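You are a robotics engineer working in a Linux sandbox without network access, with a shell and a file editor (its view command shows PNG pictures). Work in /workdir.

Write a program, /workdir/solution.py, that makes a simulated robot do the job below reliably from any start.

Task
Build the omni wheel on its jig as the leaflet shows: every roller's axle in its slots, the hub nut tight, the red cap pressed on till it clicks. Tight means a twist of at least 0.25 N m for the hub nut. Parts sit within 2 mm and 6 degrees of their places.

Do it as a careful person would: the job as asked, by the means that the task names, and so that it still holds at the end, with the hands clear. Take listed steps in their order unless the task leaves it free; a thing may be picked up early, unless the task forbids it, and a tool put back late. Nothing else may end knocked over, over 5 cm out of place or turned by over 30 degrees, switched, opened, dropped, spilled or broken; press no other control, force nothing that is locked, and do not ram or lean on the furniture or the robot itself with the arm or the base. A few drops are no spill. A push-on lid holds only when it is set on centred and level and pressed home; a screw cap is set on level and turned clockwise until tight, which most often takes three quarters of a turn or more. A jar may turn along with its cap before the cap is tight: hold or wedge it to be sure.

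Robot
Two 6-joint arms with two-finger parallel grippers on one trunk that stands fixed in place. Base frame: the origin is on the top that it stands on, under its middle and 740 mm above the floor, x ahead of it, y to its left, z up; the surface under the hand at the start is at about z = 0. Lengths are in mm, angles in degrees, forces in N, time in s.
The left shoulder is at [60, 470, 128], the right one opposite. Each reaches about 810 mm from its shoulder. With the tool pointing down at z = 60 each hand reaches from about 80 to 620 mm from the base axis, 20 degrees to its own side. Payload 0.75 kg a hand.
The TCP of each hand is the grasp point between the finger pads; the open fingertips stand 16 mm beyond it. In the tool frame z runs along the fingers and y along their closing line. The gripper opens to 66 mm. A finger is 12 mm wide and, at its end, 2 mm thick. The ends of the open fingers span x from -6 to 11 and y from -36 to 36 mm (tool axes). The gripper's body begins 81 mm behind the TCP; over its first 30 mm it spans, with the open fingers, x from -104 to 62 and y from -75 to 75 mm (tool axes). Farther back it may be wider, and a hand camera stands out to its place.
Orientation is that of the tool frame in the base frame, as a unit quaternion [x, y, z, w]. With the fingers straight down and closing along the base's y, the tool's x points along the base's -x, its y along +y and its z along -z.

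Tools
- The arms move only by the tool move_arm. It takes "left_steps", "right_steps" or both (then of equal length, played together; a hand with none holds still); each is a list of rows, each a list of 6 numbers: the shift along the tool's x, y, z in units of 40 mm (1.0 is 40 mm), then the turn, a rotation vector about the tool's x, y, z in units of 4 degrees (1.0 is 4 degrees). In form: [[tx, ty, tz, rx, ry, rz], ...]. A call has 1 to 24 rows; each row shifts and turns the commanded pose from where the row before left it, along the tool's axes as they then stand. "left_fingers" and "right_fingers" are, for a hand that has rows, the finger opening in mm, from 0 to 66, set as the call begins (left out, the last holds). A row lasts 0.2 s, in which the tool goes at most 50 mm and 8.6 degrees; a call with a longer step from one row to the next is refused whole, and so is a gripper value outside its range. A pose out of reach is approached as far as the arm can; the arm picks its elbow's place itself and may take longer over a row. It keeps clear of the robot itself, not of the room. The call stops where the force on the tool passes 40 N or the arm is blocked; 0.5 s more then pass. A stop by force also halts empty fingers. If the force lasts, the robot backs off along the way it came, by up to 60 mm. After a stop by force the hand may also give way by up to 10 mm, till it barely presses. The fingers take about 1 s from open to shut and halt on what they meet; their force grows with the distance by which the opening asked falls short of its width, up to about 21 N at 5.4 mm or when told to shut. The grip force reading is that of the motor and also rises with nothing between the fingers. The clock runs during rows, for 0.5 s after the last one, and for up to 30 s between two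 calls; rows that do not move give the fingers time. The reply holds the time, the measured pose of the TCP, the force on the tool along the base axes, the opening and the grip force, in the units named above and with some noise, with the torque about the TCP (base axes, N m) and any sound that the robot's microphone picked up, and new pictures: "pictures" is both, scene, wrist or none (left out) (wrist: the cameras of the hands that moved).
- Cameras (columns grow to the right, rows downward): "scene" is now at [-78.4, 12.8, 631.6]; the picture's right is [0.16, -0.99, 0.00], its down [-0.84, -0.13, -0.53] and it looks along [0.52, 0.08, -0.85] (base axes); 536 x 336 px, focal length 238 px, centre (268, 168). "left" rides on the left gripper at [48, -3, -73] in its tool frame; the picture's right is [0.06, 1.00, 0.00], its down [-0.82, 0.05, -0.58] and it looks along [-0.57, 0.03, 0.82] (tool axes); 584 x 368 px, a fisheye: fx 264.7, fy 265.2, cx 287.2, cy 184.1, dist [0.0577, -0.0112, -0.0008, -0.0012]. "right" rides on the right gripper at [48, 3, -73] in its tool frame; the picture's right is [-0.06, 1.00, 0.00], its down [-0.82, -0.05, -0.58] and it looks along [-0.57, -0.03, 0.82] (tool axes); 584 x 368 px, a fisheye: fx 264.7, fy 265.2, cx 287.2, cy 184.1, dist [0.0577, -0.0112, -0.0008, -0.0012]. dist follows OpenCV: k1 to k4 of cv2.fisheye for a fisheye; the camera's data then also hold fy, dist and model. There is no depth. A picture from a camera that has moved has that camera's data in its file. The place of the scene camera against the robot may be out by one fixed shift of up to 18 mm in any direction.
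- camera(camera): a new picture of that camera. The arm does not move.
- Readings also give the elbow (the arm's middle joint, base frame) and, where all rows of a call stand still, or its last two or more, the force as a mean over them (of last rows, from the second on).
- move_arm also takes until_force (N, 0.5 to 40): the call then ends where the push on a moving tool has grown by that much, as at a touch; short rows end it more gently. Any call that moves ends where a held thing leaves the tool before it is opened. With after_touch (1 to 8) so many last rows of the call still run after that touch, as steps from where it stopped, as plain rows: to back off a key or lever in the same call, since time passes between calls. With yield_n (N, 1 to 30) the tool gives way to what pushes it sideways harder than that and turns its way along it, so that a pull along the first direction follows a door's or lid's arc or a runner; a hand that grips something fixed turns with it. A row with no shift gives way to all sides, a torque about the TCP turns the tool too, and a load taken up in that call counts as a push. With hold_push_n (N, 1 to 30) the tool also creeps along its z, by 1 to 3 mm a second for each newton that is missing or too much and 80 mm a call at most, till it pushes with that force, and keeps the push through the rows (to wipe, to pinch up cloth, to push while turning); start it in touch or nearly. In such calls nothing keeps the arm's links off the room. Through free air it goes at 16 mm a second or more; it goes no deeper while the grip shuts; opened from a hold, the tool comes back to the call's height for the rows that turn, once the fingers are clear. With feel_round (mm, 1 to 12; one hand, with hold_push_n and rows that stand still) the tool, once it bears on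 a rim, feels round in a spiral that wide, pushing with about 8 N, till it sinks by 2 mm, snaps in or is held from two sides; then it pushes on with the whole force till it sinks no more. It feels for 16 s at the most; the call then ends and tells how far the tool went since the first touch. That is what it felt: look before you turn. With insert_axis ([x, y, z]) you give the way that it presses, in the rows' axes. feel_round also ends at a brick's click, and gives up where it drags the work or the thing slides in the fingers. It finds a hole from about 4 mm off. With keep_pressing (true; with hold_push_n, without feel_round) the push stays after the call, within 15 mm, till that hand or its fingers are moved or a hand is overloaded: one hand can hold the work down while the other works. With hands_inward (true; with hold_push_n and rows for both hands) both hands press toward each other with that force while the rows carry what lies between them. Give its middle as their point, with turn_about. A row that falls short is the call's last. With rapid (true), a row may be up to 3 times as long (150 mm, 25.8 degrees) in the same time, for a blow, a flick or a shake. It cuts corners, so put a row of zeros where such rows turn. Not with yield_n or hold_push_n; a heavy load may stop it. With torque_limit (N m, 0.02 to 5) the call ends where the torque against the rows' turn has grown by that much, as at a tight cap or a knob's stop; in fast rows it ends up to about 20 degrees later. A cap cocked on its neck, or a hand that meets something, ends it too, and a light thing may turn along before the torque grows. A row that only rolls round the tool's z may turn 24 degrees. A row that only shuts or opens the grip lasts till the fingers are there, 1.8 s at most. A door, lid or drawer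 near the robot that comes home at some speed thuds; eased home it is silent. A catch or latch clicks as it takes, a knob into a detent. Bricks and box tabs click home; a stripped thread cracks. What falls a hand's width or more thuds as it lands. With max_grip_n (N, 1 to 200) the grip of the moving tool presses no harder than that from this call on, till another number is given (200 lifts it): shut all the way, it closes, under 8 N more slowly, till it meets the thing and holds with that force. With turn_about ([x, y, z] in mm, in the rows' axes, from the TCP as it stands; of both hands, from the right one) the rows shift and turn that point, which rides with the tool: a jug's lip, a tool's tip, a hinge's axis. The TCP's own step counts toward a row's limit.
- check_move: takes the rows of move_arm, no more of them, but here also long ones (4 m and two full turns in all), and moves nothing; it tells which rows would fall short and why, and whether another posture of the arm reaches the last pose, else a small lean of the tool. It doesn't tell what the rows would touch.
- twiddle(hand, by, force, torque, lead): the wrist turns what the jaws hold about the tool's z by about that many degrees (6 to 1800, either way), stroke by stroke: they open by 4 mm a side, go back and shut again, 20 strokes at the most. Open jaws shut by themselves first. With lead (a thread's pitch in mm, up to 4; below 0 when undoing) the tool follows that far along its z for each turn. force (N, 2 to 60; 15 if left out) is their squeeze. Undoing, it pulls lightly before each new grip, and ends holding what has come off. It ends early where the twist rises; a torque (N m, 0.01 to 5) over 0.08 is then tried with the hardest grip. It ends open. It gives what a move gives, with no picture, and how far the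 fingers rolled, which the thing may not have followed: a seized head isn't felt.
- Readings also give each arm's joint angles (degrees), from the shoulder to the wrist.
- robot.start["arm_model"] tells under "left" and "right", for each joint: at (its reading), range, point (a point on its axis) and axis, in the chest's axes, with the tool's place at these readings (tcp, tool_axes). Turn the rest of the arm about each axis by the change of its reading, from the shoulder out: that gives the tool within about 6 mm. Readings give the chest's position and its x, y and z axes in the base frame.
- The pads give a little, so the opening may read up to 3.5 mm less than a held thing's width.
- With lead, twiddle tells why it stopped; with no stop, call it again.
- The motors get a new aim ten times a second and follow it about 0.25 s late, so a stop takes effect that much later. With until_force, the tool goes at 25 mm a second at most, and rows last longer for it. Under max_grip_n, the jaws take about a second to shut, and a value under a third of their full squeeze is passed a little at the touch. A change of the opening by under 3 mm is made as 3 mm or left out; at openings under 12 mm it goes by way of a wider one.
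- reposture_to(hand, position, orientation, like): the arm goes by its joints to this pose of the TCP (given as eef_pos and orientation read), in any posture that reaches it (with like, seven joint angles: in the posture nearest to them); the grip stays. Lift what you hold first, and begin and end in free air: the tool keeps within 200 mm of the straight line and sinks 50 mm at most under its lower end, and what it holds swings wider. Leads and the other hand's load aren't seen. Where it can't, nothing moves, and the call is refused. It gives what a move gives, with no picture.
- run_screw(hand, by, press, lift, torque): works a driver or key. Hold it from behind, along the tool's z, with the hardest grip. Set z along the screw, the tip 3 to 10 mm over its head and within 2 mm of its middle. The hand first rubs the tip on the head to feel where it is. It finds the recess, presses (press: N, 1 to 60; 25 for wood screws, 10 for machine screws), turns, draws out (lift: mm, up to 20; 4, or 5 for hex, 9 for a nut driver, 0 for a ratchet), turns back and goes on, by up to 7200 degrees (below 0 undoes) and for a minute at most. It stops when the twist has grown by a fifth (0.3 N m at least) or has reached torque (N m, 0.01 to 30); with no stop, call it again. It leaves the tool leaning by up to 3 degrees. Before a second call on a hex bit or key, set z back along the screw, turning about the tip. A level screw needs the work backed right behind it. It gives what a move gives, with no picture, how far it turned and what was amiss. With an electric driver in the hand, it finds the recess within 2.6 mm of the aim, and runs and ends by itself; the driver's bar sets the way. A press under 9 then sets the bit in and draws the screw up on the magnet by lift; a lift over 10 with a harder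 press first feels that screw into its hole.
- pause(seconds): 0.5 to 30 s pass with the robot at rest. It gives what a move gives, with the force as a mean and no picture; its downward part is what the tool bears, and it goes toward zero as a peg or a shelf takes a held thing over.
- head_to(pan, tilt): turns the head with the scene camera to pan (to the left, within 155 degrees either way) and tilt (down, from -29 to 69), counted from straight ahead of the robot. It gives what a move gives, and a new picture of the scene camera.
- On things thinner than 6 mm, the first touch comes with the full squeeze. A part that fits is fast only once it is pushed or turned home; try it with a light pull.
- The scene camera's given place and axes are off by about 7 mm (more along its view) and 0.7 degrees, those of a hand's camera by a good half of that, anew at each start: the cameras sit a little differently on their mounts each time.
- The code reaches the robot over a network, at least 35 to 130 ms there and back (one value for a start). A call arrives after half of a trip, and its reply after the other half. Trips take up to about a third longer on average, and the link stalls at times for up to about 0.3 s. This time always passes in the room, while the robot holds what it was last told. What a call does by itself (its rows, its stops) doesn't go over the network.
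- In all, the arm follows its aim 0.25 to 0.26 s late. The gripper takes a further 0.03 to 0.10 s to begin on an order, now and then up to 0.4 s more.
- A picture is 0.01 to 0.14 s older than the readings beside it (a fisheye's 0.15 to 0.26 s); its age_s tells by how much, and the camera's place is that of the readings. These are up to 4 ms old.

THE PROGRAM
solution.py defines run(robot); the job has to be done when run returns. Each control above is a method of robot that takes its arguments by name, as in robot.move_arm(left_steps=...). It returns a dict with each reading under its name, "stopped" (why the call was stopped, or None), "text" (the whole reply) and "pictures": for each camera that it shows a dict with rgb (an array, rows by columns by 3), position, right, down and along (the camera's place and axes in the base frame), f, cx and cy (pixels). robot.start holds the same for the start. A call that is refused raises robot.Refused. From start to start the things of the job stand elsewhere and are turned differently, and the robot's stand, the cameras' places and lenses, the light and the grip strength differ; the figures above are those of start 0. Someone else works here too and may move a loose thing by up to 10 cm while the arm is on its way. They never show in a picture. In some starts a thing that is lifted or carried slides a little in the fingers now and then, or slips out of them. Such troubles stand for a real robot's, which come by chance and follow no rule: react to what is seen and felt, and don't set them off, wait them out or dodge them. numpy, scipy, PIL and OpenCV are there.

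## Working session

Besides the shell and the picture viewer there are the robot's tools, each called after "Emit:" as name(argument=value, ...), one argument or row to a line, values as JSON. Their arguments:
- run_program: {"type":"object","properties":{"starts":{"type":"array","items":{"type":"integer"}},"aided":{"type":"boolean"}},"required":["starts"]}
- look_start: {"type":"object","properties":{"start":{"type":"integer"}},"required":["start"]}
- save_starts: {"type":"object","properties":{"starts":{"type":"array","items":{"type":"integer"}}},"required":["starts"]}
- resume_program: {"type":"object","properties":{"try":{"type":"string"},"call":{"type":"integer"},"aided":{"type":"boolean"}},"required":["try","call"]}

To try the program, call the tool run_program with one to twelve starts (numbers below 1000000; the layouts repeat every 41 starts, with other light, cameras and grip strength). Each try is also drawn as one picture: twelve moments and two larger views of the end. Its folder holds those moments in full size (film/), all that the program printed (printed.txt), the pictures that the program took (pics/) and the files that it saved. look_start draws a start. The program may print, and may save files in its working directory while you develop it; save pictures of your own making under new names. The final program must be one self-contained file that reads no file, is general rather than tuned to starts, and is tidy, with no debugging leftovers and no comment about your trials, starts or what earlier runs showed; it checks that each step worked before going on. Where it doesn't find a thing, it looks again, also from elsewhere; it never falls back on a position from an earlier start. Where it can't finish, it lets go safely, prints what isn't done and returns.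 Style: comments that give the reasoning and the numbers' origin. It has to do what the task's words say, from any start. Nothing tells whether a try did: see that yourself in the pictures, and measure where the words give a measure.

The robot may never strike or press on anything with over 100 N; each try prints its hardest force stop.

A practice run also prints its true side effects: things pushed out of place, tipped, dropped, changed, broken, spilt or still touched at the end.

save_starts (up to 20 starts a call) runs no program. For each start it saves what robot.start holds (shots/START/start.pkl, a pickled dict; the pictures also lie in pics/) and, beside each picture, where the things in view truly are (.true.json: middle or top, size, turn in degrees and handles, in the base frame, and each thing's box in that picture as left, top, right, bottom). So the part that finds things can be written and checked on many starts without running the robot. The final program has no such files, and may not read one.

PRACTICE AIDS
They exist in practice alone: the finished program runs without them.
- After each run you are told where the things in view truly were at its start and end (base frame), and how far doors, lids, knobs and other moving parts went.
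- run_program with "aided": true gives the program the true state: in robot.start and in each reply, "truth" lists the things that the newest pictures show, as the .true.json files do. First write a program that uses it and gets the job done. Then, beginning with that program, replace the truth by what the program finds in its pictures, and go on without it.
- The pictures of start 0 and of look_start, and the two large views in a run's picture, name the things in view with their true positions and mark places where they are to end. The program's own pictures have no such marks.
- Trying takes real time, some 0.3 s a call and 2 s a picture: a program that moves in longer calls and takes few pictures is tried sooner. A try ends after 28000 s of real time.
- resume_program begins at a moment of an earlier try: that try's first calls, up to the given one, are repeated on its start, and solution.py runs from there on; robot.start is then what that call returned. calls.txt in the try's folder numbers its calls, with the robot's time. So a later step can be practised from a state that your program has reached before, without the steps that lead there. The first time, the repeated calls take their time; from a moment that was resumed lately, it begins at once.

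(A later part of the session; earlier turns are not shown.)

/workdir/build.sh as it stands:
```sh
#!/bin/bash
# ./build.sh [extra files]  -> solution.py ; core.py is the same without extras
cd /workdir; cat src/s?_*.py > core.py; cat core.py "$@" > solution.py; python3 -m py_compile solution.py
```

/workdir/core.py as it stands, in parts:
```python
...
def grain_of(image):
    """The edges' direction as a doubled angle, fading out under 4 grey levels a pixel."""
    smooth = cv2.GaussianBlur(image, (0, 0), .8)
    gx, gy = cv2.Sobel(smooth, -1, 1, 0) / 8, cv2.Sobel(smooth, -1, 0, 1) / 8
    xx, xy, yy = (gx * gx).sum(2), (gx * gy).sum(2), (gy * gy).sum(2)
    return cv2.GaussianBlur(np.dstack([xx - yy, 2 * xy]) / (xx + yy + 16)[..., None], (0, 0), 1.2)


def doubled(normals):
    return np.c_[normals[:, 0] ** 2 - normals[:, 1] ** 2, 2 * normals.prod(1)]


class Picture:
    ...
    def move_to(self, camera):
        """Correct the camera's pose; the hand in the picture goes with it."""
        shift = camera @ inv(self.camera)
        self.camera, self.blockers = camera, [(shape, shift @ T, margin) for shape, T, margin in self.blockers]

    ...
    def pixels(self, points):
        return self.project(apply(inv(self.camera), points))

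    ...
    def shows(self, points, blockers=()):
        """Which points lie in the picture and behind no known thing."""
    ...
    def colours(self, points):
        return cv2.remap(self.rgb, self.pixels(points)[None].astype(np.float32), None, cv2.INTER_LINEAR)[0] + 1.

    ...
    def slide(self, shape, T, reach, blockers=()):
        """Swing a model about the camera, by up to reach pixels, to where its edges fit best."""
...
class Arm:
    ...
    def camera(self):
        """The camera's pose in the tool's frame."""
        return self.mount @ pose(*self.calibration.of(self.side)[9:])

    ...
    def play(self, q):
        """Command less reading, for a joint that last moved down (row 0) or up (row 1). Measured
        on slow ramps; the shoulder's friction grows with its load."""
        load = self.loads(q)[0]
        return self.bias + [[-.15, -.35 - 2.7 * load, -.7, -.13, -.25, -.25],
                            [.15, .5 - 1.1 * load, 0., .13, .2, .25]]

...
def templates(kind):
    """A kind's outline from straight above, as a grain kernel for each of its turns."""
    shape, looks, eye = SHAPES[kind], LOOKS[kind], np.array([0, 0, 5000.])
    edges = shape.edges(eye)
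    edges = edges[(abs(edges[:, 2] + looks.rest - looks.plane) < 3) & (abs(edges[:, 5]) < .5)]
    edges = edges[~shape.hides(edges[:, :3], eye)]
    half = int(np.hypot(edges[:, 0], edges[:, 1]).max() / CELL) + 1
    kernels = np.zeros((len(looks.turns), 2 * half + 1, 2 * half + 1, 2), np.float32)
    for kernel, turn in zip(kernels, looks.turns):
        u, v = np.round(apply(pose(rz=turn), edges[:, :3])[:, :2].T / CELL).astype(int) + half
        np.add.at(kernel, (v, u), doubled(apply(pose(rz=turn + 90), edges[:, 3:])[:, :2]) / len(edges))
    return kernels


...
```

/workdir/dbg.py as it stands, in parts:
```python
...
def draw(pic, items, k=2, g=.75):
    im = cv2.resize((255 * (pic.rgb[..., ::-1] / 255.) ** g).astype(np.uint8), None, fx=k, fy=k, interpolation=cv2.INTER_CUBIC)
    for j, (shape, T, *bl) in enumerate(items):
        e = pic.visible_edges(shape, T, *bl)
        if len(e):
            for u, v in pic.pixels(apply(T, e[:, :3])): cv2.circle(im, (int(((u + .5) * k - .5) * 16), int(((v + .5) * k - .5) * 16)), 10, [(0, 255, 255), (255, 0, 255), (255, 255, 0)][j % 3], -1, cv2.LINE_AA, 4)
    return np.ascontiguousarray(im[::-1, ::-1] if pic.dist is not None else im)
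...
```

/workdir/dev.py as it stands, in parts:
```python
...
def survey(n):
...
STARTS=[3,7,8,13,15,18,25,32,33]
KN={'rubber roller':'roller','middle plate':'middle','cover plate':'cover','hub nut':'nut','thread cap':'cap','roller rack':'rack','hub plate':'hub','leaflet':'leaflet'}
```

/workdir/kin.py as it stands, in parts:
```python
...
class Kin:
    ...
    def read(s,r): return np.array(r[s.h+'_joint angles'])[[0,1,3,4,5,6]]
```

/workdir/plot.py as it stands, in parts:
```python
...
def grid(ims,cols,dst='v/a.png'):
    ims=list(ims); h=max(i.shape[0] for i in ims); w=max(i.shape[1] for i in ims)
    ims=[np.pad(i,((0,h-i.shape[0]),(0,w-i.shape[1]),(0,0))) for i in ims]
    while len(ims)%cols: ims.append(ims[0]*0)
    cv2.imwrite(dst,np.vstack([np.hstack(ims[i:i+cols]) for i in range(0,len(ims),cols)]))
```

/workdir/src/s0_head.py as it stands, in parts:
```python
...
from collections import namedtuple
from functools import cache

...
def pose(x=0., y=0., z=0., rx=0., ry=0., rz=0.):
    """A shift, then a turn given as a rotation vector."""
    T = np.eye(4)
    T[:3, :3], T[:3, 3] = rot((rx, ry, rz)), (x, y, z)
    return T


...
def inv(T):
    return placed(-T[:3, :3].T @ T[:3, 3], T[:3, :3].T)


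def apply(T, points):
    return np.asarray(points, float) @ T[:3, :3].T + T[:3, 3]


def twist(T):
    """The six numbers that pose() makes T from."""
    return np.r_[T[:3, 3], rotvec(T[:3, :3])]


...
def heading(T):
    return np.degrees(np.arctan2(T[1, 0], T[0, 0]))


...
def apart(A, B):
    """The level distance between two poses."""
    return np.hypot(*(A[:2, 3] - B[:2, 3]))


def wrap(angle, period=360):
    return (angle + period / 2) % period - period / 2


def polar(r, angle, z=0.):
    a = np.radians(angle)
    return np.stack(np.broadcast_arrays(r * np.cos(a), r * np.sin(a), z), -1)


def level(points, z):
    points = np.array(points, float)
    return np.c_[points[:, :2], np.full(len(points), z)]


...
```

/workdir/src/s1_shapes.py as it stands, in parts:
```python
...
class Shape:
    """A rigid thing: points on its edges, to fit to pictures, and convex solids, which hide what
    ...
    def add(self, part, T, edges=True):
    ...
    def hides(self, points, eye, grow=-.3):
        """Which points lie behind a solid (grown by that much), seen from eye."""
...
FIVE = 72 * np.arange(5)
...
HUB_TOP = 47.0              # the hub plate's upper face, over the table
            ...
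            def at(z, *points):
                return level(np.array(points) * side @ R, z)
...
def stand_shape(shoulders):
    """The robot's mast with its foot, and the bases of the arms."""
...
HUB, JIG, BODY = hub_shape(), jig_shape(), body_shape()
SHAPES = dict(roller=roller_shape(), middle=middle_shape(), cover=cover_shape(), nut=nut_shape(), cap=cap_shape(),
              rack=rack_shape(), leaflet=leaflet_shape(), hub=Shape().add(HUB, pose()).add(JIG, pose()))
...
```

View /workdir/v/a.png

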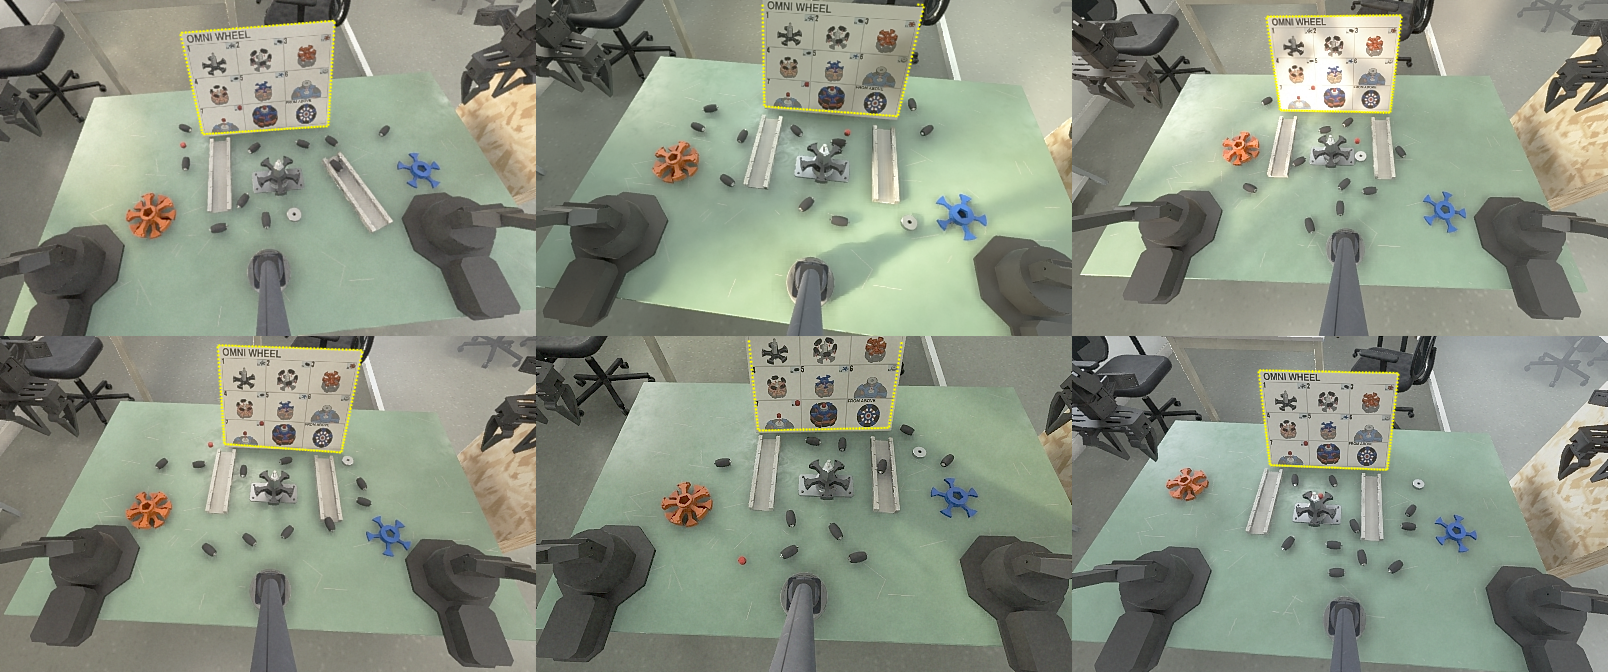

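```bash
cd /workdir && cat > src/s4_see.py <<'E'
# ---------------------------------------------------------------------------------------------
# Finding things
# ---------------------------------------------------------------------------------------------

AREA = (-90, 680), (-640, 640)      # x and y of the table, as far as a hand can pick from it
CELL = 2.                           # mm a pixel, in the views from above

# How a kind looks. rest: its origin's height when it lies on the table; plane: the height of the
# outline that is searched for; turns: those to try; face: points on its upper faces; colour: the
# measured ranges, widened, of brightness against the table, red over green and blue over green;
# doubt: how far a fit may move it; least: the score that true fits reach and false ones don't.
Looks = namedtuple('Looks', 'rest plane turns face colour doubt least')
ARMS = np.r_[polar(32, FIVE + 36), polar(54, FIVE + 36)]
LOOKS = dict(
    leaflet=Looks(0, 0, (), None, None, (12, 12, 3, 1, 1, 3), .7),
    hub=Looks(0, HUB_TOP, range(0, 72, 6), level(-ARMS, HUB_TOP),
              ((0, 1), (.8, 1.2), (.8, 1.3)), (10, 10, 8, 2, 2, 8), .65),
    rack=Looks(0, 20, range(0, 180, 3), np.array([(x, y, 20) for x in range(-112, 113, 25) for y in (-27, 27)]),
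               ((.9, 9), (.85, 1.2), (.8, 1.2)), (8, 8, 3, 1, 1, 3), .7),
    middle=Looks(0, 27, range(0, 72, 6), level(ARMS, 27), ((.4, 2), (1.2, 9), (0, .9)), (6, 6, 3, 2, 2, 8), .65),
    cover=Looks(0, 8, range(0, 72, 6), level(ARMS, 8), ((.3, 2), (0, .9), (1.3, 9)), (6, 6, 3, 2, 2, 8), .65),
    nut=Looks(0, 12, [0], polar(12, range(0, 360, 45), 12),
              ((.9, 9), (.88, 1.15), (.8, 1.2)), (6, 6, 3, 2, 2, .01), .72),
    roller=Looks(12.5, 12.5, range(0, 180, 15), np.array([(x, y, 8) for x in (-12, -4, 4, 12) for y in (-3, 3)]),
                 ((0, .72), (.8, 1.2), (.8, 1.2)), (6, 6, 3, .01, 4, 12), .72),
    cap=Looks(0, 11, [0], polar(3, range(0, 360, 90), 13), ((.2, 2), (1.5, 9), (.6, 1.3)), (6, 6, 3, 2, 2, .01), .55))


def coloured(picture, kind, T, blockers=()):
    """Whether a thing at T would be in view and have its kind's colour."""
    face = apply(T, LOOKS[kind].face)
    around = level(T[:3, 3] + polar(np.hypot(*SHAPES[kind].corners[:, :2].T).max() + 12, range(0, 360, 15)), 0)
    red, green, blue = colour = np.median(picture.colours(face), 0)
    seen = colour.mean() / np.percentile(picture.colours(around).mean(1), 70), red / green, blue / green
    return (all(low < value < high for value, (low, high) in zip(seen, LOOKS[kind].colour))
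            and picture.shows(face, blockers).mean() > .45)


@cache
def templates(kind):
    """A kind's outline from straight above, as a grain kernel for each of its turns."""
    shape, looks, eye = SHAPES[kind], LOOKS[kind], np.array([0, 0, 5000.])
    edges = shape.edges(eye)
    edges = edges[(abs(edges[:, 2] + looks.rest - looks.plane) < 3) & (abs(edges[:, 5]) < .5)]
    edges = edges[~shape.hides(edges[:, :3], eye)]
    half = int(np.hypot(edges[:, 0], edges[:, 1]).max() / CELL) + 1
    kernels = np.zeros((len(looks.turns), 2 * half + 1, 2 * half + 1, 2), np.float32)
    for kernel, turn in zip(kernels, looks.turns):
        u, v = np.round(apply(pose(rz=turn), edges[:, :3])[:, :2].T / CELL).astype(int) + half
        np.add.at(kernel, (v, u), doubled(apply(pose(rz=turn + 90), edges[:, 3:])[:, :2]) / len(edges))
    return kernels


def candidates(picture, kind, most, blockers=(), base=0.):
    """The poses, on a level at height base, at which the view from above looks most like a kind."""
    looks, eye = LOOKS[kind], picture.camera[:3, 3]
    span = 1.4 * (eye[2] - base)                # beyond 55 degrees from straight down it is too skewed
    xs, ys = (np.arange(max(low, at - span), min(high, at + span), CELL) for (low, high), at in zip(AREA, eye))
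    points = np.stack(np.broadcast_arrays(xs, ys[:, None], base + looks.plane), -1)
    view = cv2.remap(picture.linear, picture.pixels(points).astype(np.float32), None, cv2.INTER_LINEAR)
    coarse = points[1::3, 1::3]
    shown = picture.shows(coarse.reshape(-1, 3)).reshape(coarse.shape[:2]).astype(np.float32)
    grain = grain_of(view) * cv2.resize(shown, view.shape[1::-1])[..., None]
    match = np.array([sum(cv2.filter2D(grain[..., k], -1, kernel[..., k], borderType=cv2.BORDER_CONSTANT)
                          for k in (0, 1)) for kernel in templates(kind)])
    best = match.max(0)
    rows, columns = np.nonzero((best == cv2.dilate(best, np.ones((7, 7)))) & (best > .2))
    peaks = sorted(zip(rows, columns), key=lambda peak: -best[peak])[:400]
    poses = (pose(xs[u], ys[v], base + looks.rest, rz=looks.turns[match[:, v, u].argmax()]) for v, u in peaks)
    return list(islice((T for T in poses if coloured(picture, kind, T, blockers)), most))


def grounded(picture, T, z):
    """A pose moved along the line of sight to height z, and set level."""
    eye, sight = picture.camera[:3, 3], T[:3, 3] - picture.camera[:3, 3]
    return pose(*eye + sight * (z - eye[2]) / sight[2], rz=heading(T))


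def recognise(picture, kind, seeds, blockers=(), **options):
    """The true fits of a kind that come from these first guesses, the best first."""
    looks = LOOKS[kind]
    fits = [picture.fit(SHAPES[kind], T, looks.doubt, blockers=blockers, **options) for T in seeds]
    return sorted((fit for fit in fits if fit.score > looks.least and fit.count > 50
                   and (looks.colour is None or coloured(picture, kind, fit.pose, blockers))), key=lambda f: -f.score)


def find_hub(picture):
    """The hub repeats every 72 degrees; its jig tells these turns apart."""
    return recognise(picture, 'hub', [T @ pose(rz=turn) for T in candidates(picture, 'hub', 3) for turn in FIVE])


def find_leaflet(picture):
    """It stands at the table's far side, facing the robot."""
    guesses = (pose(x, y, rz=turn) for x in range(380, 600, 50) for y in range(-200, 201, 80) for turn in (-8, 8))
    seeds = [grounded(picture, picture.slide(SHAPES['leaflet'], T, 24), 0) for T in guesses]
    return recognise(picture, 'leaflet', seeds, widths=(8, 6, 4, 2.5, 1.5, 1, .8))


class Thing:
    def __init__(self, kind, T):
        self.kind, self.shape, self.pose = kind, SHAPES[kind], T
        self.failures = 0


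class Table:
    """Where things stand: the robot's own stand, the wheel as far as it is built, and the rest."""

    def __init__(self, calibration, shoulders):
        self.calibration, self.stand = calibration, stand_shape(shoulders)
        self.things = []                        # in the base frame
        self.built = []                         # in the hub's frame

    def of(self, *kinds):
        return [thing for thing in self.things if thing.kind in kinds]

    def wheel(self, without=None):
        """Only the hub and the plates give it edges: the jig and the small parts have play."""
        shape = Shape().add(HUB, pose()).add(JIG, pose(), edges=False)
        for part in self.built:
            if part is not without:
                shape.add(part.shape, part.pose, edges=part.kind in ('middle', 'cover'))
        return shape

    def obstacles(self, things):
        return [(self.stand, pose()), (self.wheel(), self.calibration.hub)] + [(t.shape, t.pose) for t in things]

    def blockers(self, thing_kind):
        """What may hide a kind. The leaflet is grown the most, for it has pictures of all the parts."""
        large = [kind for kind in ('leaflet', 'rack', 'middle', 'cover') if kind != thing_kind]
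        return [(shape, T, 6 if shape is SHAPES['leaflet'] else 0) for shape, T in self.obstacles(self.of(*large))]

    def merge(self, kind, fits):
        """Take in the fits of one picture, and give the things that they are of."""
        seen = []
        spacing = dict(roller=24, rack=100).get(kind, np.inf)   # no two lie closer; of the others there is one
        for fit in fits:
            same = [thing for thing in self.of(kind) if apart(thing.pose, fit.pose) < spacing]
            if not same:
                same = [Thing(kind, fit.pose)]
                self.things += same
            if not any(thing in seen for thing in same):
                thing = min(same, key=lambda thing: apart(thing.pose, fit.pose))
                turns = dict(roller=(0, 180), rack=(0, 180), middle=FIVE, cover=FIVE).get(kind, [0])
                turn = min(turns, key=lambda t: abs(wrap(heading(fit.pose) + t - heading(thing.pose))))
                thing.pose = fit.pose @ pose(rz=turn)
                seen.append(thing)
        return seen

    def spot(self, picture, kinds):
        """Bring the table up to date from a hand's picture. Of the parts, only these kinds are loose."""
        for kind in ('leaflet', 'rack', 'middle', 'cover', 'nut', 'roller', 'cap'):     # the large hide the small
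            looks, blockers = LOOKS[kind], self.blockers(kind)
            seeds = [picture.slide(thing.shape, thing.pose, 12, blockers) for thing in self.of(kind)]
            seeds = [T if T[2, 3] > 30 else grounded(picture, T, looks.rest) for T in seeds]
            if kind in kinds:
                seeds += candidates(picture, kind, 16 if kind == 'roller' else 3, blockers)
            fits = recognise(picture, kind, seeds, blockers)
            # A thing at the picture's rim shows too little to be placed by it.
            seen = self.merge(kind, [fit for fit in fits if np.sqrt(fit.spread[:2, :2].trace()) < 5])
            for thing in self.of(kind):
                if (kind in kinds and thing not in seen and apart(thing.pose, picture.camera) < picture.camera[2, 3]
                        and picture.shows(apply(thing.pose, looks.face), blockers).all()):
                    self.things.remove(thing)


E
sed -i 's/^from functools import cache$/from functools import cache\nfrom itertools import islice/' src/s0_head.py
./build.sh; cat > g6.py <<'E'
exec(open('dev.py').read())
import time
for n in STARTS:
    A,scene,pics,tr=survey(n); cal=A['left'].calibration; t0=time.time()
    tab=Table(cal,[a.shoulder for a in A.values()])
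    h=find_hub(scene); d=cal.hub[:3,3]-h[0].pose[:3,3]; scene.move_to(pose(*d)@scene.camera)
    tab.merge('leaflet',find_leaflet(scene)); tab.merge('rack',recognise(scene,'rack',candidates(scene,'rack',4)))
    L0=twist(tab.of('leaflet')[0].pose); R0=[twist(t.pose)[:3] for t in tab.of('rack')]
    hs=[find_hub(pics[i]) for i in(0,9)]
    print(n,'hub',[round(f.score,2) for f in h[:3]],d,[(round(x[0].score,2),twist(inv(cal.hub)@x[0].pose)) if x else None for x in hs],round(time.time()-t0,1)); t0=time.time()
    for i,p in enumerate(pics):
        if i%9!=8: tab.spot(p,('middle','cover','nut','roller','cap'))
    out=[]
    for t in tab.things:
        d=[np.hypot(*(np.array(x['centre'][:2])-t.pose[:2,3])) for x in tr if KN.get(x['name'])==t.kind]
        out.append(f"{t.kind[:3]}{min(d,default=-1):.0f}")
    print('   ',' '.join(sorted(out)),len(tab.of('roller')),L0[[0,1,2,5]],twist(tab.of('leaflet')[0].pose)[[0,1,2,5]],round(time.time()-t0,1))
E
python3 g6.py
```

```text
3 hub [0.81, 0.76, 0.75] [14.31 15.66  4.25] [(0.8, array([ 0.12,  0.27, -0.25, -0.04, -0.03, -0.02])), (0.8, array([ 0.2 ,  0.14, -0.49,  0.1 , -0.21,  0.04]))] 3.9
    cap6 cov3 lea89 mid1 nut2 rac3 rac3 rol1 rol1 rol1 rol116 rol2 rol2 rol2 rol2 rol2 rol5 rol6 11 [439.33 -34.04   2.1   -1.31] [444.17 -26.48   1.22  -0.17] 17.0
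7 hub [0.87, 0.8, 0.8] [ 1.01 -9.78  9.35] [(0.85, array([ 0.35,  0.25, -0.39, -0.05, -0.11,  0.03])), (0.79, array([ 0.2 , -0.26, -0.86, -0.03, -0.05, -0.08]))] 3.8
    cap6 cov2 lea-1 mid6 rac4 rac5 rol10 rol2 rol3 rol3 rol4 rol4 rol5 rol5 rol6 rol8 10 [509.31  -8.91   1.69   2.12] [514.89   2.28   4.12   0.56] 17.5
8 hub [0.82, 0.78, 0.77] [-5.18  9.56  2.07] [(0.78, array([ 0.87, -0.59,  0.31, -0.23, -0.28,  0.02])), (0.8, array([ 0.11, -0.25, -0.36, -0.04,  0.04,  0.01]))] 3.7
    cap2 cov1 lea-1 mid5 nut3 rac1 rac6 rol2 rol3 rol3 rol3 rol3 rol4 rol4 rol7 rol7 9 [501.86  48.61   2.72   0.1 ] [503.67  46.03   3.88  -0.69] 17.1
13 hub [0.86, 0.81, 0.8] [ 1.67 -3.97  0.79] [(0.83, array([ 0.42, -0.19, -0.48, -0.1 , -0.04,  0.02])), (0.81, array([ 0.05, -0.16, -0.46,  0.01, -0.05, -0.1 ]))] 3.8
    cap13 cov7 lea-1 mid11 nut8 rac7 rac8 rol10 rol135 rol6 rol6 rol6 rol7 rol7 rol7 rol8 rol9 rol9 11 [496.36 -22.25   3.02  -4.04] [503.77 -32.3    0.33  -0.38] 16.2
15 hub [0.89, 0.84, 0.84] [  4.8  -10.63   6.09] [None, (0.84, array([-0.15,  0.47, -0.24,  0.26, -0.  ,  0.01]))] 3.4
    cap6 cov8 lea-1 mid16 nut11 rac10 rac9 rol10 rol10 rol11 rol12 rol12 rol121 rol4 rol7 rol7 rol8 rol9 11 [512.99 -58.38  -1.3    5.61] [508.36 -54.05   0.98   1.93] 16.3
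18 hub [0.87, 0.84, 0.82] [13.87  2.12 11.49] [(0.81, array([ 0.33, -0.47,  0.26, -0.17, -0.17, -0.03])), (0.88, array([-0.16, -0.03,  0.33,  0.02,  0.07,  0.02]))] 4.1
    cap8 cov10 lea-1 mid5 nut8 rac19 rac8 rol10 rol10 rol10 rol11 rol8 rol8 rol9 rol9 rol9 rol9 10 [485.29  78.78  -3.55   0.92] [485.28  67.48   1.07   3.05] 16.9
25 hub [0.9, 0.86, 0.84] [13.33 -1.53  3.11] [(0.79, array([ 0.54,  0.04, -0.37, -0.03, -0.05, -0.05])), (0.83, array([ 0.48,  0.33, -0.1 ,  0.21, -0.11,  0.11]))] 3.8
    cap12 cov8 lea87 mid8 nut8 rac11 rac6 rol3 rol3 rol4 rol5 rol5 rol7 rol8 rol9 rol9 rol9 10 [463.97 -44.05   0.53  -3.6 ] [462.83 -37.22   4.46   0.7 ] 16.8
32 hub [0.87, 0.81, 0.81] [-10.38  12.19  13.91] [(0.81, array([ 0.88, -0.2 ,  0.74, -0.02, -0.28, -0.08])), (0.8, array([ 0.11,  0.71, -0.46,  0.13, -0.18,  0.  ]))] 3.8
    cap9 cov10 lea-1 mid8 nut7 rac10 rac8 rol13 rol6 rol7 rol7 rol8 rol8 rol9 rol9 rol9 rol9 10 [503.58   4.87   2.66  -0.97] [509.04  -6.06   0.95   0.54] 16.1
33 hub [0.83, 0.78, 0.78] [10.45  7.47  6.36] [(0.86, array([ 0.51,  0.14, -0.03,  0.07, -0.21, -0.04])), None] 3.7
    cap4 cov5 lea-1 mid6 nut5 rac10 rac5 rol113 rol3 rol4 rol4 rol4 rol5 rol6 rol6 rol6 rol7 rol9 11 [495.68  99.22   2.74   4.41] [508.58  96.38   1.52   4.69] 16.5
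```

```bash
cd /workdir && cat > g7.py <<'E'
exec(open('dev.py').read())
def col(picture,kind,T):
    face = apply(T, LOOKS[kind].face); around = level(T[:3, 3] + polar(np.hypot(*SHAPES[kind].corners[:, :2].T).max() + 12, range(0, 360, 15)), 0)
    red, green, blue = colour = np.median(picture.colours(face), 0)
    return np.array([colour.mean() / np.percentile(picture.colours(around).mean(1), 70), red / green, blue / green,picture.shows(face).mean()])
ims=[]
for n in STARTS:
    A,scene,pics,tr=survey(n); cal=A['left'].calibration
    print(n,'hub',col(pics[0],'hub',cal.hub),col(pics[9],'hub',cal.hub))
    if n not in(3,7,8,13,15,33): continue
    tab=Table(cal,[a.shoulder for a in A.values()])
    h=find_hub(scene); d=cal.hub[:3,3]-h[0].pose[:3,3]; scene.move_to(pose(*d)@scene.camera)
    tab.merge('leaflet',find_leaflet(scene)); tab.merge('rack',recognise(scene,'rack',candidates(scene,'rack',4)))
    for i,p in enumerate(pics):
        if i%9==8: continue
        old=list(tab.things); tab.spot(p,('middle','cover','nut','roller','cap'))
        for t in tab.things:
            d=min([np.hypot(*(np.array(x['centre'][:2])-t.pose[:2,3])) for x in tr if KN.get(x['name'])==t.kind],default=0)
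            if t not in old and d>30 and t.kind!='leaflet': print('  false',i,t.kind,t.pose[:3,3],col(p,t.kind,t.pose)); ims.append(draw(p,[(t.shape,t.pose)],1))
        for t in old:
            if t not in tab.things: print('  dropped',i,t.kind,t.pose[:3,3],col(p,t.kind,t.pose),p.fit(t.shape,t.pose,LOOKS[t.kind].doubt).score); ims.append(draw(p,[(t.shape,t.pose)],1))
    for x in tr:
        k=KN.get(x['name'])
        if k in('roller','nut','cap') and min([np.hypot(*(np.array(x['centre'][:2])-t.pose[:2,3])) for t in tab.of(k)],default=99)>25:
            T=pose(*x['centre'][:2],LOOKS[k].rest,rz=x['yaw']); print('  missing',k,x['centre'],[(i,col(p,k,T)) for i,p in enumerate(pics) if p.shows(T[:3,3][None],tab.blockers(k))[0]][:4])
grid(ims[:9],3)
E
rm -f v/a.png; python3 g7.py
```

```text
3 hub [0.5  0.95 1.01 0.9 ] [0.53 0.99 0.96 1.  ]
  false 5 roller [441.95 125.75  12.14] [0.58 1.   0.94 1.  ]
7 hub [0.5  1.   0.94 0.9 ] [0.56 0.99 0.95 0.9 ]
  dropped 13 nut [ 174.09 -228.6     0.  ] [0.87 0.99 0.92 1.  ] 0.9178148508071899
  missing nut [169.0, -226.0, 6.0] [(2, array([1.12, 1.  , 0.97, 1.  ])), (4, array([1.18, 1.  , 0.97, 1.  ])), (5, array([1.13, 0.99, 0.98, 0.62])), (13, array([0.86, 0.99, 0.92, 1.  ]))]
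8 hub [0.48 1.01 0.98 1.  ] [0.51 0.99 0.98 0.8 ]
  dropped 12 roller [273.79 157.16  12.8 ] [0.84 1.04 0.98 1.  ] 0.8510707020759583
  missing roller [272.0, 157.0, 12.0] [(1, array([0.57, 1.06, 0.97, 0.38])), (2, array([0.5 , 1.06, 0.95, 1.  ])), (3, array([0.55, 1.07, 0.96, 1.  ])), (4, array([0.49, 1.08, 0.94, 1.  ]))]
13 hub [0.48 1.03 0.95 0.9 ] [0.51 1.03 0.97 0.9 ]
  false 16 roller [ 501.21 -149.95   12.71] [0.45 1.03 0.89 0.5 ]
15 hub [0.52 1.01 0.94 0.5 ] [0.53 0.98 0.95 1.  ]
  false 4 roller [486.18 102.68  13.12] [0.5  0.88 0.85 1.  ]
  dropped 6 cap [279.8  284.76   0.72] [0.47 1.02 0.87 1.  ] 0.44950953125953674
18 hub [0.5  0.96 1.02 1.  ] [0.54 0.93 1.03 0.7 ]
25 hub [0.51 1.01 0.95 0.9 ] [0.49 0.97 0.99 1.  ]
32 hub [0.48 0.94 0.97 0.9 ] [0.47 1.01 0.92 0.9 ]
33 hub [0.49 0.91 1.03 1.  ] [0.01 1.   1.   0.4 ]
  false 4 roller [238.22 -29.64  12.16] [0.71 0.9  0.95 0.75]
  dropped 5 roller [238.22 -29.64  12.16] [0.72 0.91 0.95 1.  ] 0.6408162117004395
  false 11 roller [492.16 259.3   14.11] [0.68 0.95 0.92 1.  ]
```

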